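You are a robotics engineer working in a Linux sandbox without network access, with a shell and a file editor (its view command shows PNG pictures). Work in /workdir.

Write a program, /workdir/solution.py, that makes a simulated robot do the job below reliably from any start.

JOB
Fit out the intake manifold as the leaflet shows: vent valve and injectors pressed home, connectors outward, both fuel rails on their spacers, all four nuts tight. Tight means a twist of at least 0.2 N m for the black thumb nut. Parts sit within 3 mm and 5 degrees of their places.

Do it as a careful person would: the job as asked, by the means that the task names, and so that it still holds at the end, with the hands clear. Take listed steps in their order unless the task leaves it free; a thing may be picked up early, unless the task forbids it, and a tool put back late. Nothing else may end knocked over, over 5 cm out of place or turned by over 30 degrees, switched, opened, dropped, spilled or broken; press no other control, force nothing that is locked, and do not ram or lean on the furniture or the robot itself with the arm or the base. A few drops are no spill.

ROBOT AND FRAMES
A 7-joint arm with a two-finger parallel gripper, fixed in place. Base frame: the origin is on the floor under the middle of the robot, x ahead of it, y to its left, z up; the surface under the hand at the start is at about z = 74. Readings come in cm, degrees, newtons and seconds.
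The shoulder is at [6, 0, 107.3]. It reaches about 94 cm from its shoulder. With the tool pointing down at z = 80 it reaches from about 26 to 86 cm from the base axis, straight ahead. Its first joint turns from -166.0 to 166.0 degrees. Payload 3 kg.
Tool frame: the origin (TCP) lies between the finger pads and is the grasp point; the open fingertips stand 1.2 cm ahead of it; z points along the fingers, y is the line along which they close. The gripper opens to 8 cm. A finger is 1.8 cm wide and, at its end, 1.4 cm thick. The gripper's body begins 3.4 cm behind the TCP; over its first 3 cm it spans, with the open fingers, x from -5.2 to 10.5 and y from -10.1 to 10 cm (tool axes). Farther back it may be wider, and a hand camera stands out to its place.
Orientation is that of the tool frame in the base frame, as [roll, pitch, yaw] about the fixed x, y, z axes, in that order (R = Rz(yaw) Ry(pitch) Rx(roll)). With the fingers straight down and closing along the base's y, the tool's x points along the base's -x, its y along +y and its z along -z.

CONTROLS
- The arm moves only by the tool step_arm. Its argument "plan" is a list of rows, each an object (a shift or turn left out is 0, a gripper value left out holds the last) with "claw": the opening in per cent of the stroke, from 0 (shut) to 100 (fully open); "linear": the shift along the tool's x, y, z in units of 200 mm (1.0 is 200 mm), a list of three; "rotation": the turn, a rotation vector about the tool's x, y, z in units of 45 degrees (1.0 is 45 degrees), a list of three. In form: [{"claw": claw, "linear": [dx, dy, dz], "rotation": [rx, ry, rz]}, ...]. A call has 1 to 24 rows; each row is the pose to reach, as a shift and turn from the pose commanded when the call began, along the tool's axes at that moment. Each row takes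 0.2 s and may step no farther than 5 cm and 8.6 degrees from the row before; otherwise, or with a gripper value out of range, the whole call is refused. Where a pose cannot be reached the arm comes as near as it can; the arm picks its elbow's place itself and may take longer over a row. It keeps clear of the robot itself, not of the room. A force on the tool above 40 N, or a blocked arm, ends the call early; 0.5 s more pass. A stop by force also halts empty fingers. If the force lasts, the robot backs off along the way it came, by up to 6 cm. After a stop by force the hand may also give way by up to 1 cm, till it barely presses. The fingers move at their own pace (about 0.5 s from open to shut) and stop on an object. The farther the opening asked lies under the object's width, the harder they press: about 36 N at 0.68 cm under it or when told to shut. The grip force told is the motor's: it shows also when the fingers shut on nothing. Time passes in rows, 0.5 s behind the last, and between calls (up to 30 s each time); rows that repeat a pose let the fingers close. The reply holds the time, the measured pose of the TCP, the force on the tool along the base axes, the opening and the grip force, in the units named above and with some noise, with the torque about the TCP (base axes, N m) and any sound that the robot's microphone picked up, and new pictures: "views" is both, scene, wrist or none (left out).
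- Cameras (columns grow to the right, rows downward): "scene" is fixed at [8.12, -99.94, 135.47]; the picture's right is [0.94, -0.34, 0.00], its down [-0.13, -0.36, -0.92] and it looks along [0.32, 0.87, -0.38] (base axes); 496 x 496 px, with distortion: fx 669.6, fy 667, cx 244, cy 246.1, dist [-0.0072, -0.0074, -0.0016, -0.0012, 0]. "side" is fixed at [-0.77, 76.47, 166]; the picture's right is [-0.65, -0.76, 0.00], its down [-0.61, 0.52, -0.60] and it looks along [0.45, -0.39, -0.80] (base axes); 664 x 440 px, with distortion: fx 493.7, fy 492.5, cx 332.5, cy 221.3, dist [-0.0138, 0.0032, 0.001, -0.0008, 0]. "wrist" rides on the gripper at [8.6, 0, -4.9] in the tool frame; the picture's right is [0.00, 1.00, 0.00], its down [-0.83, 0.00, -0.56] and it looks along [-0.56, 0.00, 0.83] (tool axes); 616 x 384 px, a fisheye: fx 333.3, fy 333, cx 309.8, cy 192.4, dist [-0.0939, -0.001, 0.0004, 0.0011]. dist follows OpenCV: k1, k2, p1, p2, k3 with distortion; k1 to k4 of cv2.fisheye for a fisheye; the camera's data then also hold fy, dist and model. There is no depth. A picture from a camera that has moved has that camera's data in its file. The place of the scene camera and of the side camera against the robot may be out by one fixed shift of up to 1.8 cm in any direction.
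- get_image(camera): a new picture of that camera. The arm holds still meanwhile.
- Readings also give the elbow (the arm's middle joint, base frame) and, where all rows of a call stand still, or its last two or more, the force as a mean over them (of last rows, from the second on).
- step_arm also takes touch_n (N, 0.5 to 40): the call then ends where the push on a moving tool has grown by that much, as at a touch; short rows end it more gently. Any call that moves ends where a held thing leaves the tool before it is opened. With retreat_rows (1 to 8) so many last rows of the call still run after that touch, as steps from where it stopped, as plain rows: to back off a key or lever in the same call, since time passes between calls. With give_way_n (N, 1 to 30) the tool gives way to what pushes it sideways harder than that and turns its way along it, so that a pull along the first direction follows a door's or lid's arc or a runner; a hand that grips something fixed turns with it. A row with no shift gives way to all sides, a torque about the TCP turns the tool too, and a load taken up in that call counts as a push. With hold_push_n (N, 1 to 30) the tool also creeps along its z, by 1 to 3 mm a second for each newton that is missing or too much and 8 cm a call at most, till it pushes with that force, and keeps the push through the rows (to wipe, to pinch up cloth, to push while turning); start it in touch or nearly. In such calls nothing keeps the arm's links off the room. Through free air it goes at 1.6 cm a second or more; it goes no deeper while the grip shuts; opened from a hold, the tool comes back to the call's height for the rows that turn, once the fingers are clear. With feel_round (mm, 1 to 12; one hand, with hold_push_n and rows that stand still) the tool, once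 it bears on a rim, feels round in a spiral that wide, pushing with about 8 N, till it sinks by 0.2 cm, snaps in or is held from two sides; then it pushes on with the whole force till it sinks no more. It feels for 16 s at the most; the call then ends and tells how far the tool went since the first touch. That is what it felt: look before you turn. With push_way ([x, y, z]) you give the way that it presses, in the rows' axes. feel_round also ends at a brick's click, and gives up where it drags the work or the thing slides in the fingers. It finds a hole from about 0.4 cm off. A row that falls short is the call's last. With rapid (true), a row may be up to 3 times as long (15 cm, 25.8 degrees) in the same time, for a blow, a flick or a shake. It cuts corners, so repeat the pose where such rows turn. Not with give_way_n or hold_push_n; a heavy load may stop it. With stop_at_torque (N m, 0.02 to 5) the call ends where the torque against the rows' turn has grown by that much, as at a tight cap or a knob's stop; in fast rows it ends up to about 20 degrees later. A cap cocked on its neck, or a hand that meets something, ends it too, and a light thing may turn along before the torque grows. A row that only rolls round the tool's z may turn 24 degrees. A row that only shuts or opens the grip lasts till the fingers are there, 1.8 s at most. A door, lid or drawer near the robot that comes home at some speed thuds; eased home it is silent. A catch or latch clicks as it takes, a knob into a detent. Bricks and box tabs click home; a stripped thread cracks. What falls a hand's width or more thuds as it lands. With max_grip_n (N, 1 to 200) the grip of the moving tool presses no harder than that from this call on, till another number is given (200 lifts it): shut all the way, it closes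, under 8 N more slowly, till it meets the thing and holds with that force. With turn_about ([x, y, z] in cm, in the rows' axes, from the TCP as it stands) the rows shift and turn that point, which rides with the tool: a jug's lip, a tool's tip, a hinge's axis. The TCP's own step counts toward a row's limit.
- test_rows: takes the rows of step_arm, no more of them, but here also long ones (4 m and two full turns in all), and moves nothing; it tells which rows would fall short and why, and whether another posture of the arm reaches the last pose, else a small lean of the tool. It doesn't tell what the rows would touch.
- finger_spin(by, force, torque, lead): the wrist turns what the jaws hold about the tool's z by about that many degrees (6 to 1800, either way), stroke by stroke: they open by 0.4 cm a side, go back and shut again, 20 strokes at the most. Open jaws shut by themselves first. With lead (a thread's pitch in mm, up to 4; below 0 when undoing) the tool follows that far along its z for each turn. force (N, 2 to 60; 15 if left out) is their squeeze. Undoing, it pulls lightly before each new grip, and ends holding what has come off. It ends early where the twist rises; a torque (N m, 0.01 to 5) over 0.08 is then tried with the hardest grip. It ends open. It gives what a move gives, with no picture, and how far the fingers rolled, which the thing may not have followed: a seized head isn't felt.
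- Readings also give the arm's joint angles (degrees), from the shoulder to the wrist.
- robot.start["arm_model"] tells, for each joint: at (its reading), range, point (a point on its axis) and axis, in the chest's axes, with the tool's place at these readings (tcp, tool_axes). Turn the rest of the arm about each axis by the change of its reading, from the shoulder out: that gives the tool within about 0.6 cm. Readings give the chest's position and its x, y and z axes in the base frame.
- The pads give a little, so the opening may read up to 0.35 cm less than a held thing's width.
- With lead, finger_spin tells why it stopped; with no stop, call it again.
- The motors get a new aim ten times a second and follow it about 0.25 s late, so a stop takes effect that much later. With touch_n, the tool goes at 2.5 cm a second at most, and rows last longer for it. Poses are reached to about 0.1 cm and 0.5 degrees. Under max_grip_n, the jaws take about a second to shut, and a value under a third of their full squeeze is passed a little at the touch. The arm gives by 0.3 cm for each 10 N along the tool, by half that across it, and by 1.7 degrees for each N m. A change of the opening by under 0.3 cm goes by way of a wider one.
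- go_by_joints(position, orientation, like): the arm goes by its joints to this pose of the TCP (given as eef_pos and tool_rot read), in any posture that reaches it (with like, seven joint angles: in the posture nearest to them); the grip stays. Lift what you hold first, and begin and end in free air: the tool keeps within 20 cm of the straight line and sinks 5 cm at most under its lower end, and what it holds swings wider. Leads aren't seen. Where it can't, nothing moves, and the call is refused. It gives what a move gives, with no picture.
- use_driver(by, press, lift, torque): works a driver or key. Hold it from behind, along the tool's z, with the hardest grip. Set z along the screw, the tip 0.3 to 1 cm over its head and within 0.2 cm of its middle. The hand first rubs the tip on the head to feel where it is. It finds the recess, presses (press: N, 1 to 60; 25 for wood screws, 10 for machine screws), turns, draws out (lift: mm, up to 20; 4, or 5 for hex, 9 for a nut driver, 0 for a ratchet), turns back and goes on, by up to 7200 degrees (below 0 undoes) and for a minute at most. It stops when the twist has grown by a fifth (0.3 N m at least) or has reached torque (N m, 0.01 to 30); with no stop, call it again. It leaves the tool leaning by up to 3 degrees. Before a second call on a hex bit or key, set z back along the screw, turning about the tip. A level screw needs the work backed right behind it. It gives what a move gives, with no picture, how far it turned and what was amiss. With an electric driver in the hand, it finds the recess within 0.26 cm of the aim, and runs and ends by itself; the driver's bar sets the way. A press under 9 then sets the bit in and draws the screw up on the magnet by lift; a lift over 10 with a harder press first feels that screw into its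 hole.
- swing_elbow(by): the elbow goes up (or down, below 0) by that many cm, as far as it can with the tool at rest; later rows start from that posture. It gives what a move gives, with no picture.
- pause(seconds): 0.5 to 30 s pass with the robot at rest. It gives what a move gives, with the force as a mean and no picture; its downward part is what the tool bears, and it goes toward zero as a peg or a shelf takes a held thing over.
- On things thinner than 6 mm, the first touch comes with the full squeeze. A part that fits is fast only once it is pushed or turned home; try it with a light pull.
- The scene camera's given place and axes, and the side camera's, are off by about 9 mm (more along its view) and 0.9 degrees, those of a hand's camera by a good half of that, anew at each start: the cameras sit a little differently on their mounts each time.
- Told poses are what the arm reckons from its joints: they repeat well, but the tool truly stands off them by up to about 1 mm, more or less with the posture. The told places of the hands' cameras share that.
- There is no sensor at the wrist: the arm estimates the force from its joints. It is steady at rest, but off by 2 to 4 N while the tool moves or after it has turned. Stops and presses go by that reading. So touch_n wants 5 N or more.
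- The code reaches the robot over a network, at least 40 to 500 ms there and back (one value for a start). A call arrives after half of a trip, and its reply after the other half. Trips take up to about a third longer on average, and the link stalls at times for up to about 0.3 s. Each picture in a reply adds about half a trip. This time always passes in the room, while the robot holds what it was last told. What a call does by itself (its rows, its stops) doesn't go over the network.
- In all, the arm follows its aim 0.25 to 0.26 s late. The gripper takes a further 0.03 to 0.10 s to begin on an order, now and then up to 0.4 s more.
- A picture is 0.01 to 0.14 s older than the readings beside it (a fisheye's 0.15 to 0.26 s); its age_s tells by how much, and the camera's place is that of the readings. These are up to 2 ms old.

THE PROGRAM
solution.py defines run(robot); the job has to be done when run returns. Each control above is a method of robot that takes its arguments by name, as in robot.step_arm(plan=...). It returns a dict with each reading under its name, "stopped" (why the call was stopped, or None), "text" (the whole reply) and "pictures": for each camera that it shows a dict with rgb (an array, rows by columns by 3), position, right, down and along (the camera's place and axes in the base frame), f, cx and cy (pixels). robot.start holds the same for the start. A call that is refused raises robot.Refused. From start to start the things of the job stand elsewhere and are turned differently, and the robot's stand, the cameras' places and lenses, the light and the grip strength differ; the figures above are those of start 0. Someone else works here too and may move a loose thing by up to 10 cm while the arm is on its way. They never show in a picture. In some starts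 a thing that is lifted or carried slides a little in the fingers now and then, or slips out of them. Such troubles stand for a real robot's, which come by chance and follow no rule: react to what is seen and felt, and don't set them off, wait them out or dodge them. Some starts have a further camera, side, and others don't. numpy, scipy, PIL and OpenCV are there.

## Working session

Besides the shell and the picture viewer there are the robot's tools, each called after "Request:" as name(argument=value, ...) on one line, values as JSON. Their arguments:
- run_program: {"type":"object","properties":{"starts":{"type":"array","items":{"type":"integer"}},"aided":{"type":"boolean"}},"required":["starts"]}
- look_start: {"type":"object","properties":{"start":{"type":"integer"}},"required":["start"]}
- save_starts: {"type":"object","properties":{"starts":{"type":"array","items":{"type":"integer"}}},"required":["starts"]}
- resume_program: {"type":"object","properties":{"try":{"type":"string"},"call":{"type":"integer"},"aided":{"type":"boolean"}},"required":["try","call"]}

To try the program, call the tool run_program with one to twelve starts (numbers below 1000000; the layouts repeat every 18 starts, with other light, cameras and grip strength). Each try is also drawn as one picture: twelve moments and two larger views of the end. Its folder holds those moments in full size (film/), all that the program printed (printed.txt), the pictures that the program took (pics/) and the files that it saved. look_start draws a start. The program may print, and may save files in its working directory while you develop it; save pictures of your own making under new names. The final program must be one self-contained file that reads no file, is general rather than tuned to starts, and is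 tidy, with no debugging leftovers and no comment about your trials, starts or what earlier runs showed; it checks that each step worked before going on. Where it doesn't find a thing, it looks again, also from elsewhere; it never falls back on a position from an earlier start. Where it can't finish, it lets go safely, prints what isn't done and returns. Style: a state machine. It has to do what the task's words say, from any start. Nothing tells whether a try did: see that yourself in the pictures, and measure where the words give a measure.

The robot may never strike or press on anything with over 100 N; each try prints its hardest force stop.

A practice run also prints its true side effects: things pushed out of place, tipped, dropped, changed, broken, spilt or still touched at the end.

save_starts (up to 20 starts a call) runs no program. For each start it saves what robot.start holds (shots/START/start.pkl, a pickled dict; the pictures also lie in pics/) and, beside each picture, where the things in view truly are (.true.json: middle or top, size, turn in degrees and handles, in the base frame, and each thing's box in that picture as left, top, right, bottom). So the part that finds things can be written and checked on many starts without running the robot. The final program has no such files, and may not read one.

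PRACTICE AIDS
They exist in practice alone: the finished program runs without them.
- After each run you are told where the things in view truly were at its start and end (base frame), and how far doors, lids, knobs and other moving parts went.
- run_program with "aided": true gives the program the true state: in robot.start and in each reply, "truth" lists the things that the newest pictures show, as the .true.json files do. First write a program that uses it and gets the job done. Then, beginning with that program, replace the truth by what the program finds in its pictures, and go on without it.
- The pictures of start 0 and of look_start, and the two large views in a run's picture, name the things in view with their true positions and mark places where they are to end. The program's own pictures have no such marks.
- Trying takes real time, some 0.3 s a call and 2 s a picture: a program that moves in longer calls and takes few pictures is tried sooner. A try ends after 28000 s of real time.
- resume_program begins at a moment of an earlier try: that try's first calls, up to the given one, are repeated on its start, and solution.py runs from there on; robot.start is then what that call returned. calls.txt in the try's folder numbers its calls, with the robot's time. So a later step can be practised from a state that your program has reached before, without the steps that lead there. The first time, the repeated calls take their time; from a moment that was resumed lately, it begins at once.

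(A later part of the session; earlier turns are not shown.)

```bash
cd /workdir; cat src/g_plan.py
```

```text
# --------------------------------------------------------------------------- planning

Grasp = collections.namedtuple("Grasp", "cost pose width opening direct")
Placing = collections.namedtuple("Placing", "cost seat pose")

GRIP_HEIGHT = {INJECTOR: 3.95, VALVE: 2.7, SPACER: 2.4, NUT: 1.85, RAIL: 1.6}
SLACK = 0.45  # how far each finger opens to let go
STEEP = 42    # a part that slants more than this is righted by its top end
CARRY = 8.0   # the added cost of a grasp that serves only to move a part to a better place
ELBOW_OUT = np.array([-45, -22, 65, -5, 60, 20, -35])  # from a tightly folded posture, to the side where the forearm has room
PROBE = [(0, 0, 4, 0.1, 0.1, 4)]  # an upright needle, for telling how far things stand from a place


def slant(hold):
    """By how much a held part is turned, between the pads, from hanging along the fingers."""
    return np.degrees(np.arctan2(-hold.axis[0], -hold.axis[2]))


def pivoted(hold, degrees):
    """The held part after it has turned between the pads to this slant."""
    return hold.turned(turn(EY, degrees - slant(hold)), hold(hold.local(0.2 * UP) * UP))


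def top_first(shape, hold):
    """A spacer has no top of its own: the end nearer the hand serves."""
    return hold @ Pose(SPACER.height * UP, UPENDED) if shape is SPACER and hold.axis[2] > 0 else hold


def squared(shape, hold):
    """A held part once its faces, its ends or its flanks lie flat on the pads."""
    k = abs(hold.R[1]).argmax()
    across = hold.R[:, k] * np.sign(hold.R[1, k]) if shape is RAIL or k == 2 else EY - hold.axis * hold.axis[1]
    return hold.turned(swing(across, EY), np.zeros(3))


def aligned(shape, hold, target, tool):
    """The tool pose that brings a held part to target; for a round part the one turned least from tool."""
    if shape.round:
        held = tool @ hold
        target = Pose(target.p, swing(held.axis, target.axis) @ held.R)
    return target @ hold.inverse()


def is_shoved(thing, grasp):
    """A rail is lifted only by its middle; from elsewhere it is rolled or dragged."""
    return thing.shape is RAIL and abs(thing.pose.local(grasp.pose.p)[0]) > 3.4


def trailing(head, tail, step, count):
    """The motions of a long thing whose head is drawn on, step by step, while its tail trails."""
    motions = [Pose()]
    for _ in range(count):
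        at, behind = motions[-1]([head, tail])
        motions.append(motions[-1].turned(turn(UP, heading(at + step - behind) - heading(at - behind)), at).shifted(step))
    return motions


class Planner:
    """Chooses poses and paths that the arm reaches and that keep clear of what is known."""

    def __init__(self, world, arm):
        self.world, self.arm, self.chain = world, arm, arm.chain
        self.failed = []  # tool poses at which something did not work

    def room(self, poses, boxes, skipped=(), leeway=0):
        gaps = clearance(poses, boxes, self.world.others(*skipped)) + leeway
        return np.minimum(gaps, lowest(poses, boxes) - self.world.bench)

    def laden_room(self, poses, gap, thing, hold):
        """Room for the hand together with what it may hold."""
        gaps = self.room(poses, hand_boxes(gap), [thing])
        return np.minimum(gaps, self.room([o @ hold for o in poses], thing.shape.boxes, [thing])) if hold else gaps

    def arm_room(self, q):
        """The gap between the wrist with the forearm and the things, in these postures."""
        _, _, points, axes = self.chain.forward(q)
        poses = [Pose(p, np.c_[np.cross(y, z), y, z]) for p, y, z in zip(points[:, 5], axes[:, 5], -axes[:, 4])]
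        return self.room(poses, np.array([[0, 3.8, 0, 3, 9, 4.8], [0, 3.8, 13, 4.8, 9, 16]]))

    def effort(self, poses, lift=0):
        """The cost of being at these poses, and so far above: strain, the turn to get there, and failures there."""
        q, strain = self.chain.inverse(poses)
        if lift:
            strain = np.maximum(strain, self.chain.inverse([o.shifted(lift * UP) for o in poses])[1])
        cost = np.where(self.arm_room(q) > 0.5, 2 * strain + abs(q[:, 6] - self.arm.joints[6]) / 900, np.inf)
        p, R = stack(poses)
        for pose in self.failed:
            alike = 1.8 * (np.einsum("nij,ij->n", R, pose.R) > 2.85) + 1.5 * (abs(R[:, :, 1] @ pose.R[:, 1]) > 0.95)
            cost += alike * (norm(p - pose.p) < 2)
        return cost

    def tightness(self, poses, gap, skipped, lifts=(0.6, 2.0, 4.0, 7.0)):
        """The cost of narrow room for the hand at these poses and above them; infinite where there is none."""
        boxes = hand_boxes(gap)
        above = np.min([self.room([o.shifted(lift * UP) for o in poses], boxes, skipped) for lift in lifts], 0)
        return np.where(np.minimum(self.room(poses, boxes, skipped), above) > 0.1, 4 * ramp(above, 0.85, 0) ** 2, np.inf)

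    def tracks(self, sweep):
        """Ways with the ends and turns of a sweep: itself, and lanes over, before and behind the manifold."""
        yield sweep
        a, b = self.world.frame.local([sweep[0].p, sweep[-1].p])
        for lane in (0, -3, 3, -16, 16, 18, a[1], b[1]):
            corners = self.world.frame([a, *((np.clip(u, -26, 26), lane, z) for u, _, z in (a, b)), b])
            gone = np.r_[0, np.cumsum(norm(np.diff(corners, axis=0)) + 1e-6)]
            places = np.transpose([np.interp(np.linspace(0, gone[-1], len(sweep)), gone, along) for along in corners.T])
            yield [Pose(p, o.R) for p, o in zip(places, sweep)]

    def raised(self, track, floors, clear):
        """A path over the track, as little above the floors as is clear, with a rise and a descent at its ends."""
        heights, blocked = np.array(floors), np.arange(len(track))
        while len(blocked):
            poses = [track[k].shifted((heights[k] + more - track[k].p[2]) * UP) for k in blocked for more in (0, 3)]
            blocked = blocked[~clear(poses).reshape(-1, 2).all(1)]
            heights[blocked] += 0.8
        gone = np.cumsum([0] + [d + a / 8 for d, a in (a.apart(b) for a, b in zip(track, track[1:]))])
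        heights = np.max(heights - 0.9 * np.maximum(0, abs(gone - gone[:, None]) - 1.5), 1)
        across = [o.shifted((z - o.p[2]) * UP) for o, z in zip(track, heights)]
        up, down = ([track[k].toward(across[k], share) for share in np.arange(10) / 10] for k in (0, -1))
        return up + across + down[::-1]

    def hazard(self, path, shape, hold):
        """How likely a part that fell from this path would be lost, off the bench or down between the runners."""
        held = [o @ hold for o in path]
        middles = np.array([o(shape.middle) for o in held])
        u, v, _ = abs(self.world.frame.local(middles)).T
        over_plenum = (u < 20) & (v < 5)
        bounce = 1 + 0.35 * np.maximum(0, lowest(held, shape.boxes) - self.world.bench - LEDGE[2] * over_plenum)
        to_runners = np.where(over_plenum, 5 - v, 4 * np.hypot(np.maximum(0, u - 18), np.maximum(0, v - 12)))
        to_runners *= ramp(norm(level(middles - self.world.frame(VENT))), 0, 4.5)  # the valve would turn it aside
        to_edge = np.array([self.world.margin(p) for p in middles])
        spans = [max(d, a / 3) for d, a in (a.apart(b) for a, b in zip(path, path[1:]))]
        return spans @ (0.02 + 0.5 * np.exp(-to_runners / bounce) + np.exp(-np.maximum(0, to_edge) / bounce))[1:]

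    def route(self, goal, gap, thing=None, hold=None):
        """A clear path to goal. A part is carried low, and where a fall would do least harm."""
        room = functools.partial(self.laden_room, gap=gap, thing=thing, hold=hold)
        boxes, margin, (sweep, postures) = hand_boxes(gap), 1.2 if hold else 1.8, self.arm.sweep(goal)
        if not sweep:
            raise Setback("out of reach")
        gaps = room(sweep)
        if np.all(np.array(goal.apart(sweep[0])) < (5, 45)) and gaps.min() > max(0.3, min(margin, *gaps[[0, -1]] - 0.1)):
            return sweep
        heights = stack(sweep)[0][:, 2]
        under = np.minimum(lowest(sweep, boxes), lowest([o @ hold for o in sweep], thing.shape.boxes) if hold else np.inf)
        floors = heights - under + self.world.bench + (2.5 if hold else 5)
        kept = [0, -1] if hold else slice(None)
        floors[kept] = np.maximum(floors, heights)[kept]
        options = []
        for track in self.tracks(sweep):
            path = self.raised(track, floors, lambda poses: room(poses) > margin)
            q, strain = self.chain.inverse(path[10:-10:2], postures[::2])
            cost = np.sum(20 * np.isinf(strain) + 100 * (self.arm_room(q) < 0.3) + (q[:, 5] < 8))  # a straight wrist may flip
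            options.append((cost + (self.hazard(path, thing.shape, hold) if hold else 0), path))
            if options[-1][0] == 0:
                break
        return min(options, key=first)[1]

    def leap(self, goal, thing, hold):
        """A pose, with its posture, to go to by the joints where rows to goal would leave the arm twisted; or None."""
        arm, usual = self.arm, self.chain.inverse([goal])[0][0]
        flipped, folded = abs(arm.joints[4]) > 90 and abs(arm.joints[4] - usual[4]) > 90, usual[3] > self.chain.high[3]
        adrift = arm.joints[2] < 20 if folded else abs(arm.joints[2]) > 25 or abs(arm.joints[6] - usual[6]) > 90
        urgent = flipped or self.would_lock(goal)
        if not urgent and (thing or not adrift):
            return None
        highs = [goal.shifted(max(0, arm.aim.p[2] - goal.p[2]) * UP)]
        highs += [o.shifted(more * UP) for o in highs * int(urgent or folded) + [arm.aim] * int(urgent) for more in (6, 15)]
        ends, strains = self.chain.inverse(highs)
        if folded:
            ends = self.chain.inverse(highs, ends + ELBOW_OUT)[0]
        for high, end in itertools.compress(zip(highs, ends), strains < (3 if urgent or folded else 1)):
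            postures = np.linspace(arm.joints, end, 40)
            p, R = self.chain.forward(postures)[:2]
            gaps = self.laden_room(list(map(Pose, p, R)), arm.gap, thing, hold)
            if (gaps.min() > (gaps[0] - 0.1 if urgent else 1.9) and self.arm_room(postures).min() > 1.9
                    and norm(p - np.linspace(p[0], p[-1], 40)).max() < 17 and p[:, 2].min() > min(p[[0, -1], 2]) - 4):
                return high, end
        return None

    def would_lock(self, goal):
        """Whether the shoulder has swung so far round that it would meet its stop as the arm stretches to goal."""
        return abs(self.arm.joints[2]) > 85 and self.chain.inverse([goal])[0][0, 1] > 20

    def hub(self):
        """The nearest pose with the upper arm upright, where the shoulder can swing back."""
        arm = self.arm
        bearing = heading(arm.aim.p - self.chain.shoulder)
        p, R = self.chain.forward([bearing, 8, 0, 120, 0, 60, np.clip(arm.joints[6], -120, 30)])[:2]
        return Pose(p[0], R[0])

    def viewpoint(self, target, distance, turned=0, lean=8, skipped=()):
        """A pose for a picture of target, as near as can be to the given turn from facing outward and lean."""
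        options = [(abs(more) / 30 + extra / 25 + back / 8,
                    viewpoint(target, distance + back, heading(target - self.chain.shoulder) + turned + more, lean + extra))
                   for more in (0, -30, 30, -60, 60, -120, 120, 180) for extra in (0, 10, 20, 30, 40) for back in (0, 6, 14)]
        costs, poses = zip(*options)
        costs = costs + self.effort(poses) + 100 * (self.room(poses, hand_boxes(8)) < 1.9)
        costs += [6 * self.world.hidden((o @ CAMERA).p, target + 0.7 * sphere(6), skipped).mean() for o in poses]
        if costs.min() > 99:
            raise Setback("no place to look from")
        return poses[costs.argmin()]

    def way_out(self, gap, thing, hold):
        """The direction in which the hand, with what it holds, gets clear most easily."""
        now = self.arm.aim

        def room(way):
            path = [now.shifted(way * far) for far in (0.7, 1.5, 2.5, 4)]
            return np.minimum(0.6, self.laden_room(path, gap, thing, hold)).sum() + way[2]

        return max([UP, -now.axis, *unit(UP + 0.6 * circle(8))], key=room)

    def closings(self, thing, direct):
        """Directions in which the fingers may close on a thing, each with a cost."""
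        R, axis = thing.pose.R, thing.pose.axis
        if thing.shape is RAIL:  # across its faces, or along it on an ear
            ways = [(0, R @ turn(EX, face + roll) @ EY) for roll in range(-20, 21, 5) for face in ((0,) if direct else (0, 90))]
            ways += [(abs(yaw) / 15 + abs(roll) / 20, turn(np.cross(UP, R[:, 0]), roll) @ turn(UP, yaw) @ R[:, 0])
                     for yaw in (0, -15, 15) for roll in (0, -12, 12) if not direct]
        elif not direct:
            yaws = np.r_[heading(self.world.frame.R[:, 0]) + np.arange(0, 180, 15), heading(axis), heading(axis) + 90]
            ways = [(2 * abs(np.sin(2 * np.radians(angle(way, axis)))), way) for way in (turn(UP, yaw) @ EX for yaw in yaws)]
        elif thing.shape is INJECTOR:
            ways = [((off / 13) ** 2, R @ turn(UP, off) @ EY) for off in (-15, -10, -5, 0, 5, 10, 15)]
            ways += [(0.6 + (off / 25) ** 2, R @ turn(UP, off) @ EX) for off in (-20, -10, 0, 10, 20)]
        else:
            start = unit(np.cross(axis, UP if abs(axis[2]) < 0.98 else self.world.frame.R[:, 0]))
            ways = [(0, turn(axis, degrees) @ start) for degrees in range(0, 180, 15)]
        return [(cost + 3.5 * abs(way[2]), side * way) for cost, way in ways for side in (-1, 1) if abs(way[2]) < 0.55]

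    def grip_places(self, thing, R, direct):
        """Where on a thing the tool may stand, each with a cost."""
        shape, height = thing.shape, GRIP_HEIGHT[thing.shape]
        if shape is RAIL:
            if abs(R[:, 1] @ thing.pose.R[:, 0]) > 0.7:
                spots = [(out, ear + [0, -out, 0.4]) for ear in EARS for out in (0.1, 0.45)]
            else:
                spots = [(x * x / 3, shape.core + x * EX) for x in np.arange(-2.8, 3, 0.7)]
                spots += [(0, shape.core + side * x * EX) for x in np.arange(4, 20, 1.4) for side in (-1, 1) if not direct]
            return [(cost + rise, thing.pose(spot) + (0.4 + rise) * UP) for cost, spot in spots for rise in (0, 0.4, 0.8)]
        heights = [height]
        if shape is SPACER:
            heights = [shape.core[2] + (height - shape.core[2]) * round(thing.pose.axis[2])]
        if not direct:
            heights = [shape.core[2]] + [z for z in np.arange(0.6, shape.height, 0.9) if abs(thing.pose.axis @ R[:, 1]) < 0.8]
        rises = (0, 0.2, 0.4, 0.6, 0.85) + (1.1, 1.35) * int(shape is SPACER and abs(thing.pose.axis[2]) > 0.9)
        spots = [z * UP for z in heights] + [height * UP + out * EY for out in (2.15, 2.7) if shape is INJECTOR and not direct]
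        return [(1.5 * rise ** 2 + 3 * abs(x) + (not direct) * norm(spot - height * UP) / 3, thing.pose(spot) + rise * UP + x * R[:, 0])
                for spot in spots for rise in rises for x in ((0,) if direct and not shape.round else (0, -0.45, 0.45))]
< truncated lines 250-270 >
...][0] < best.cost - 0.15 * (best.cost % CARRY if best.pose else 0):
                batch, options = [self.enclose(cloud, *option, direct) for option in options[:150]], options[150:]
                for grasp in self.feasible(thing, [grasp for grasp in batch if grasp], best.cost, leeway):
                    if grasp.cost < best.cost:
                        dragged = is_shoved(thing, grasp) and abs(grasp.pose.R[:, 1] @ thing.pose.R[:, 0]) < 0.7
                        key = direct, dragged or grasp.pose.R.round(2).tobytes(), round(thing.pose.local(grasp.pose.p)[0] / 6)
                        if key not in verdicts:
                            verdicts[key] = self.outlook(thing, grasp, seats)
                        grasp = grasp._replace(cost=grasp.cost + verdicts[key], direct=direct and verdicts[key] < CARRY)
                        best = min(best, grasp, key=first)
        return best if best.pose else None

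    @staticmethod
    def enclose(cloud, cost, pose, direct):
        """The grasp with the fingers evenly about what lies between them."""
        x, y, z = pose.local(cloud[norm(cloud - pose.p) < 8]).T
        padded, sure = (y[(abs(x) < 0.9 - rim) & (abs(z - 0.2) < 1 - rim)] for rim in (0, 0.3))
        passed = y[(abs(x) < 1.1) & (z < 1.3)]
        if len(padded) and np.ptp(padded) > 1.1 and not np.any((abs(x) < 2.2) & (z < -3.2)):
            middle = (padded.min() + padded.max()) / 2
            cost += 2 * (not direct) * ramp(np.ptp(passed) - np.ptp(np.r_[middle, sure]), 0.2, 0.9)  # held by the pads' rims only
            if abs(passed - middle).max() < 3.75:
                return Grasp(cost, pose.shifted(middle * pose.R[:, 1]), np.ptp(padded), 2 * abs(passed - middle).max(), direct)
        return None

    def feasible(self, thing, grasps, limit, leeway):
        """Those of the grasps that are in reach and have room, with their openings; cheapest first."""
        room = functools.partial(self.room, skipped=[thing], leeway=leeway)
        sized, found = collections.defaultdict(list), []
        gaps = room([g.pose for g in grasps], hand_boxes(0)[6:]) if grasps else []
        for (grasp, gap), (slack, cost) in itertools.product(zip(grasps, gaps), ((0.7, 0), (0.45, 0.4), (0.22, 1.2))):
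            if gap > 0.1 and grasp.cost + cost < limit:
                sized[min(8.0, round(5 * grasp.opening + 10 * slack) / 5)].append(grasp._replace(cost=grasp.cost + cost))
        for opening, group in sized.items():
            boxes = hand_boxes(opening)
            group = list(itertools.compress(group, room([g.pose for g in group], boxes[:6]) > 0.1))
            if group:
                poses = [g.pose for g in group]
                way_in = np.min([room([o.shifted(-back * o.axis) for o in poses], boxes) for back in (1.5, 3.5, 7)]
                                + [clearance(poses, boxes[7:], [thing]) - 0.1], 0)
                costs = np.minimum(self.tightness(poses, opening, [thing]), 2.5 + 4 * ramp(way_in, 0.85, 0) ** 2)
                costs[way_in < 0.1] = np.inf
                found += [g._replace(cost=g.cost + cost, opening=opening) for g, cost in zip(group, costs) if g.cost + cost < limit]
        efforts = np.maximum(*(self.effort([g.pose.shifted(-back * g.pose.axis) for g in found]) for back in (0, 7))) if found else []
        return sorted((g._replace(cost=g.cost + effort) for g, effort in zip(found, efforts) if np.isfinite(effort)), key=first)

    def outlook(self, thing, grasp, seats):
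        """What it would cost to fit a thing, or else to set it down, after this grasp."""
        hold = top_first(thing.shape, grasp.pose.inverse() @ thing.pose)
        if is_shoved(thing, grasp):
            return 0.5 * self.shoving(thing, grasp.pose)[0]
        if thing.shape is RAIL:
            return 0.5 * self.placing(thing, squared(RAIL, hold), seats).cost if grasp.direct else 3
        cost = 0.5 * self.righting(thing, hold, seats)[0] if grasp.direct else np.inf
        if cost >= CARRY:
            cost = CARRY * grasp.direct + 0.5 * self.lowered(thing.shape, hold, grasp.pose, grasp.width)[0]
        before, after = clearance([thing.pose, grasp.pose @ squared(thing.shape, hold)], thing.shape.boxes, self.world.others(thing), 0.0)
        return cost + 3 * ramp(before - after, 0.2, 0.6)  # the fingers would swing it into a neighbour

    def righting(self, thing, hold, seats):
        """The cost of fitting a held part, and the slant to which it has to be turned next, if any."""
        options, now = [(self.placing(thing, hold, seats).cost, None)], slant(hold)
        cocked = thing.shape is INJECTOR and 0.5 < abs(hold.R[1, 1]) < 0.972  # it would roll off its connector's edge
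        propped = thing.shape is INJECTOR and hold.R[2, 1] > 0.45             # its connector would catch on the ledge
        stubby = thing.shape is SPACER and (norm(hold(SPACER.height * UP)) < 1.1 or options[0][0] < 3)  # it turns unreliably
        if thing.shape in (INJECTOR, VALVE, SPACER) and options[0][0] > 1.2 and not stubby:
            if STEEP <= abs(now) < 118 and not propped:
                aim = np.sign(now) * (18 if thing.shape is INJECTOR else 28)
                options.append((self.righting(thing, pivoted(hold, aim), seats)[0] + 1, aim))
            for aim in (0, -12, 12, -28, 28, -37, 37) if abs(now) < STEEP and not cocked else ():
                strokes = np.ceil(abs(aim - now) / 35)
                if abs(aim - now) > 7 and min(options, key=first)[0] > strokes + 2 * (abs(aim) > 12):
                    options.append((self.placing(thing, pivoted(hold, aim), seats).cost + strokes, now + (aim - now) / strokes))
        return min(options, key=first)

    def placing(self, thing, hold, seats):
        """The best seat and tool pose for a held part."""
        yaws = range(0, 360, 15 if thing.shape.round else 360)
        options = [(seat, self.world.frame @ seat.pose @ Pose(R=turn(UP, yaw)) @ hold.inverse()) for seat in seats for yaw in yaws]
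        poses, tilt = [pose for _, pose in options], angle(hold.axis, -UP)
        if tilt > (STEEP if thing.shape is SPACER else 62):
            return Placing(np.inf, None, None)
        x, y, z = hold(thing.shape.points).T
        gap = np.ptp(np.r_[0, y[(abs(x) < 1) & (z < 1.3)]]) + 2 * SLACK
        stud = [self.world.manifold] * (thing.shape in (SPACER, NUT))
        cramped = np.array([seat.cramped for seat, _ in options])  # such seats go first, while there is a choice
        costs = self.effort(poses, seats[0].depth + 2.4) + self.tightness(poses, gap, [thing] + stud)
        costs += (tilt / 35) ** 2 + 1.6 * (cramped.max() - cramped)
        if stud:
            ways = norm(stack(poses)[0] - thing.middle) / 25
            costs += np.where(clearance(poses, hand_boxes(gap), stud) > 0.1, ways - ways.min(), np.inf)
        return Placing(costs.min(), *options[costs.argmin()])

    def straddling(self, grips, skipped):
        """The best opening and pose, from openings with their poses that are given in order of preference."""
        options = []
        for rank, (gap, poses) in enumerate(grips):
            options += zip(3 * rank + self.effort(poses, 2.5) + self.tightness(poses, gap, skipped), itertools.repeat(gap), poses)
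        cost, gap, pose = min(options, key=first)
        if not np.isfinite(cost):
            raise Setback("no room above a fitted part")
        return gap, pose

    def stroke(self, thing, hold, degrees):
        """A path along which the plenum's blind end turns a lightly held part to this slant."""
        before, side = slant(hold), np.sign(slant(hold) - degrees)
        holds = [pivoted(hold, now) for now in np.linspace(before, degrees, 8)]
        if abs(before) < STEEP:  # sideways, with its foot against the wall
            R, path = turn(EY, 8 - side * degrees) @ hand_down(90 - 90 * side), []
            for turned in holds:
                points, foot = turned(thing.shape.points) @ R.T, R @ turned.p
                edge = min(foot[2] + 1.1, -1.5)
                path.append(Pose(LEDGE - [points[points[:, 2] < edge, 0].min(initial=0), foot[1], edge], R))
            start = path[0].shifted(1.2 * EX)
        else:  # downward, with its top end on the edge
            R = hand_down(90 + 90 * side)
            points = hold(thing.shape.points) @ R.T
            touch = -points[points[:, 0] < -1, 2].min(initial=0)
            path = [Pose(LEDGE + [1.3, -(R @ hold(thing.shape.core))[1], z], R) for z in np.linspace(touch, -2.3, 8)]
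            start = path[0].shifted(1.2 * UP)
        options = []
        for aside in (0, -1.8, 1.8, -3.6, 3.6):
            poses = [self.world.frame @ o.shifted(aside * EY) for o in [start] + path]
            gap = min(self.room(poses, hand_boxes(self.arm.gap), [thing, self.world.casting]).min(),
                      self.room([o @ h for o, h in zip(poses[1:], holds)], thing.shape.boxes, [thing, self.world.casting]).min())
            if gap > 0.1 and np.isfinite(self.chain.inverse(poses)[1]).all():
                options.append((min(gap, 1) - abs(aside) / 20, poses))
        if not options:
            raise Setback(f"no way to right the {thing.shape.name}")
        return max(options, key=first)[1]

    def lowered(self, shape, hold, now, gap):
        """The tool pose, pitched from now, that best stands the held part on the bench, with its cost."""
        options, boxes = [], hand_boxes(gap + 1.5)
        now = now.turned(swing(now.R[:, 1], level(now.R[:, 1])), now.p)
        for pitch in range(-100, 101, 10) if shape is not RAIL else range(-50, 51, 2):
            tool = now.turned(turn(now.R[:, 1], pitch), now.p)
            held = tool @ hold
            foot, hand = held(shape.points)[:, 2].min(), lowest([tool], boxes)[0] - 0.25
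            askew = min(angle(held.R[2], rest[2]) for rest in shape.rests) * (1 + 4 * (shape is RAIL))
            askew += angle(held.axis, UP) * shape.round * (1 + (shape is NUT))
            options.append((3 * max(0, foot - hand) + askew / 30 + (angle(tool.axis, -UP) / 50) ** 4,
                            tool.shifted((self.world.bench - min(foot, hand)) * UP)))
        return min(options, key=first)

    def free_place(self, thing, hold):
        """A tool pose that sets the held part down in an open place within easy reach."""
        world, low = self.world, self.lowered(thing.shape, hold, self.arm.aim, self.arm.gap)[1]
        spots = [world.frame([u, v, 0]) for u in range(-56, 57, 2) for v in range(-24, 31, 2)]
        spots = [Pose(p) for p in spots if world.margin(p) > 5 and 33 < norm(level(p - self.chain.shoulder)) < 74]
        others = world.others(thing)
        merit = clearance(spots, PROBE, others, 7.0) + clearance(spots, PROBE, [world.casting] + world.loose(LEAFLET), 14.0) / 2
        merit += [min(15, world.margin(o.p)) / 2.5 - norm(o.p - low.p) / 25 for o in spots]
        merit -= [3 * any(norm(level(o.p - failed.p)) < 12 for failed in self.failed[-4:]) for o in spots]
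        foot = level(low(hold(thing.shape.middle))) + world.bench * UP
        options = [(abs(yaw) / 200 - merit[k], low.turned(turn(UP, yaw), foot).shifted(spots[k].p - foot))
                   for k in np.argsort(-merit)[:150:3] for yaw in range(-180, 180, 30)]
        costs, poses = zip(*options)
        costs = costs + self.effort(poses) + self.tightness([o.shifted(0.3 * UP) for o in poses], self.arm.gap + 1.5, [thing])
        costs += 100 * (clearance([o @ hold for o in poses], thing.shape.boxes, others) < 0.8)
        if thing.shape is RAIL:
            overhang = [max(0, 2 - min(map(world.margin, o(hold(RAIL.blocks[-2:, :3]))))) for o in poses]
            costs += 2 * (self.awkwardness(thing, [o @ hold for o in poses]) + overhang)
        if costs.min() > 50:
            raise Setback("no free place")
        return poses[costs.argmin()]

    def awkwardness(self, rail, places):
        """Roughly what it would cost, in each of these places, to take a rail by its middle or to roll it upright."""
        rolled = places[0].axis[2] < 0.7
        if rolled:
            grips = [Pose(level(ear) + (self.world.bench + 3) * UP, hand_down(heading(o.R[:, 0]) - 90) @ turn(EY, pitch))
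                     for o in places for ear in o(EARS) for pitch in (-20, 20, 60)]
        else:
            grips = [Pose(o(RAIL.core) + 0.9 * UP, hand_down(heading(o.R[:, 0]) + yaw) @ turn(EX, roll))
                     for o in places for yaw in (0, 180) for roll in (0, -12, 12)]
        reach = norm(level(stack(grips)[0] - self.chain.shoulder))
        gaps = clearance(grips, hand_boxes(4), self.world.others(rail), 3.0)
        costs = np.minimum(6, self.effort(grips)) + (3 - gaps) / 2 + 4 * ramp(gaps, 1, 0) + np.maximum(0, abs(reach - 55) - 20) / 3
        return costs.reshape(len(places), -1, 3 if rolled else 1).max(2).min(1)

    def shoving(self, rail, tool):
        """The cost and the tool's path for rolling a rail upright by an ear, or for dragging it into easy reach."""
        def passable(motions):
            poses = [(motion @ tool).shifted(0.3 * UP) for motion in motions]
            return poses[:leading(np.isfinite(self.effort(poses)) & (self.room(poses, hand_boxes(2.6), [rail]) > 0.1))]

        pose, others, options = rail.pose, self.world.others(rail), [(np.inf, [])]
        rolled, x = pose.axis[2] < 0.7, pose.local(tool.p)[0]
        if rolled and abs(tool.R[:, 1] @ pose.R[:, 0]) > 0.7:
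            edge = pose([0, RAIL.blocks[0, 4], RAIL.height * (pose.axis[2] < -0.7)])
            path = passable([Pose().turned(turn(pose.R[:, 0], degrees), edge) for degrees in range(0, 81, 5)])
            return 17 - len(path) if len(path) > 12 else np.inf, path
        tail = pose(-170 / np.copysign(abs(x) + 0.5, x) * EX)  # the point that stays still under a sideways push
        least = clearance([pose], RAIL.boxes, others, 0.5)[0] - 0.15, min(8, self.world.margin(pose.p) - 0.5)
        for way in circle(8) @ turn(UP, -heading(pose.R[:, 0])):
            motions = trailing(tool.p, tail, 1.3 * way, 20)
            places = [motion @ pose for motion in motions]
            gaps = np.c_[clearance(places, RAIL.boxes, others), [self.world.margin(o.p) for o in places]]
            path = passable(motions[:leading(np.all(gaps > least, 1))])
            costs = self.awkwardness(rail, places[:len(path) + 1]) + 8 * rolled
            options += [(costs[k] + k / 12, path[:k + 1]) for k in range(2, len(path))]
        return min(options, key=first)

    def hemmed_in(self, thing, seats):
        """Whether a part would be hard to take once these seats are filled."""
        fitted = [Thing(seat.shape, self.world.frame @ seat.pose) for seat in seats]
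        if clearance([Pose(thing.middle)], PROBE, fitted, 12.0)[0] > 11:
            return False
        now = self.grasp(thing, [])
        self.world.things += fitted
        later = now and self.grasp(thing, [], now.cost + 3)
        self.world.things = self.world.others(*fitted)
        return not later
```

```bash
cd /workdir; cat dv.py | head -60; grep -n "class View" -A62 src/a_geom.py src/e_vision.py | cut -d- -f3- | head -90; ls -d runs/*_start* | awk -F_start '{ if ($2%18==2) print }'
```

```text
"""dev helpers: load logs as Views using the src modules"""
import sys,glob,pickle,types,os,cv2,numpy as np
from mont import mont
np.set_printoptions(precision=2,suppress=True,linewidth=170)
S=types.ModuleType('S'); sys.modules['S']=S; S.LOG=sys.stdout; S.note=lambda *a,**k:print(*a)
for f in sorted(glob.glob('/workdir/src/*.py')): exec(compile(open(f).read(),f,'exec'),S.__dict__)
globals().update({k:v for k,v in S.__dict__.items() if not k.startswith('__')})
def load(r):
    f=open(glob.glob(f'/workdir/runs/{r}')[0]+'/log.pkl','rb'); L=[]
    while True:
        try: L.append(pickle.load(f))
        except Exception: return L
def toolpose(o): return Pose(o['eef_pos'],Rotation.from_euler('xyz',o['tool_rot'],degrees=True).as_matrix())
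def views(r,mount=None):
    out=[]
    for o in (load(r) if isinstance(r,str) else r):
        if 'wrist' in o.get('pictures',{}):
            v=View(o['pictures']['wrist'],toolpose(o),o['finger_gap'],mount or Pose()); v.tag=o['tag']; v.o=o; v.n=o.get('n'); out.append(v)
    return out
def bgr(a,gam=1): return np.ascontiguousarray((255*(np.clip(a,0,255)/255.)**gam).astype(np.uint8)[...,::-1])
def save(im,n='a'): cv2.imwrite(f'/workdir/v/{n}.png',im)
def plane(v,c,w,h,res,ex,ey,grid=0,gam=0.7):
    u=(np.arange(int(w/res)+1)*res-w/2); t=(np.arange(int(h/res)+1)*res-h/2)
    im=bgr(v.sample(v.project(np.array(c)+u[None,:,None]*np.array(ex)+t[:,None,None]*np.array(ey))),gam)
    if grid:
        for a in np.arange(-int(w/2/grid),int(w/2/grid)+1)*grid:
            for b in np.arange(-int(h/2/grid),int(h/2/grid)+1)*grid:
                cv2.circle(im,(int(round((a+w/2)/res)),int(round((b+h/2)/res))),2 if a==0 or b==0 else 1,(255,0,255),-1)
    return im
def label(im,t): cv2.putText(im,str(t),(3,14),0,.5,(0,0,255),1); return im
SUR={int(d.split('start')[1]):os.path.basename(d) for d in glob.glob('/workdir/runs/00[56]_start*')}
SUR=dict(sorted(SUR.items()))
def P6(x): return Pose(x[:3],Rotation.from_rotvec(x[3:6],degrees=True).as_matrix())
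def survey(s):
    x=pickle.load(open('/workdir/cals.pkl','rb'))[s]
    return views(SUR[s],P6(x)),Pose(x[6:9],turn(UP,x[9]))
def overlay(si,shape,pose,v,skipped=(),size=300,half=None,gam=.75,im=None):
    pts,n,miss,w=si.edges(shape,pose,v,0.15,skipped); u=v.project(pts); c=v.project(pose(shape.middle))
    half=half or max(20,1.15*abs(v.project(pose(shape.points))-c).max()); k=size/2/half
    A=np.array([[k,0,size/2-k*c[0]],[0,k,size/2-k*c[1]]])
    im=cv2.warpAffine(bgr(v.rgb*si.gain,gam),A,(size,size),flags=cv2.INTER_CUBIC)
    for p,m,ww in zip(u@A[:,:2].T+A[:,2],miss,w): cv2.circle(im,(int(p[0]*16),int(p[1]*16)),12,(255,0,255) if ww>.3 and abs(m)<1.5 else (0,0,255),-1,cv2.LINE_AA,4)
    return im
def scene(s):
    x=pickle.load(open('/workdir/cals2.pkl','rb'))[s]
    V=[v for v in views(SUR[s],P6(x)) if v.tag!='shut']; w=World(Pose(x[6:9],turn(UP,x[9])))
    return V,w,Sight(w,[v for v in V if v.tag=='scan2'][0]),P6(x)
src/a_geom.py:143:class View:
    """A picture of the wrist camera. mount is the camera's true pose in its told one."""

    def __init__(self, picture, tool, gap, mount):
        self.rgb = np.ascontiguousarray(picture["rgb"], np.uint8)
        self.smooth = cv2.GaussianBlur(self.rgb, (0, 0), 0.8)
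        axes = np.c_[picture["right"], picture["down"], picture["along"]]
        self.told = Pose(picture["position"], Rotation.from_matrix(axes).as_matrix())
        self.tool = tool
        self.focal = np.array([picture["f"], picture.get("fy", picture["f"])])
        self.centre = np.array([picture["cx"], picture["cy"]])
        self.dist = np.array(picture["dist"], float)
        self.gap = gap
        self.remount(mount)

    def remount(self, mount):
        self.pose = self.told @ mount

    def stretch(self, theta):
        t, k = theta * theta, self.dist
        return 1 + t * (k[0] + t * (k[1] + t * (k[2] + t * k[3])))

    def project(self, points):
        c = self.pose.local(points)
        r = np.hypot(c[..., 0], c[..., 1]) + 1e-9
        theta = np.minimum(np.arctan2(r, c[..., 2]), 1.6)
        return c[..., :2] * (theta * self.stretch(theta) / r)[..., None] * self.focal + self.centre

    def ray(self, pixels):
        xy = (np.asarray(pixels, float) - self.centre) / self.focal
        theta = r = norm(xy) + 1e-9
        for _ in range(12):
            theta = r / self.stretch(theta)
        rays = np.concatenate([xy * (np.sin(theta) / r)[..., None], np.cos(theta)[..., None]], -1)
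        return rays @ self.pose.R.T

    def at_height(self, pixels, z):
        rays = self.ray(pixels)
        return self.pose.p + rays * ((z - self.pose.p[2]) / np.minimum(rays[..., 2], -1e-3))[..., None]

    def holds(self, pixels):
        """Which pixels lie inside the picture and the lens's circle."""
        size = np.array(self.rgb.shape[1::-1])
        return np.all((pixels > 4) & (pixels < size - 5), -1) & (norm(pixels - self.centre) < 0.5 * size[0])

    def sample(self, pixels, smooth=False):
        """Colours at these pixels (an array of any shape); black outside the picture."""
        pixels = np.asarray(pixels, np.float32)
        flat = pixels.reshape(-1, 2)
        grid = np.resize(flat, (len(flat) // 256 + 1, 256, 2))
        got = np.float32(cv2.remap(self.smooth if smooth else self.rgb, grid, None, cv2.INTER_LINEAR))
        return got.reshape(-1, 3)[:len(flat)].reshape(pixels.shape[:-1] + (3,))


def viewpoint(target, distance, yaw, lean):
    """Tool pose whose camera faces target, leaning from the vertical toward the heading yaw."""
    R = turn(UP, yaw) @ turn(EY, -lean) @ np.array([[0.0, 1, 0], [1, 0, 0], [0, 0, -1]])
    return Pose(target - distance * R[:, 2], R) @ CAMERA.inverse()


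runs/005_start2
runs/040_start218
```

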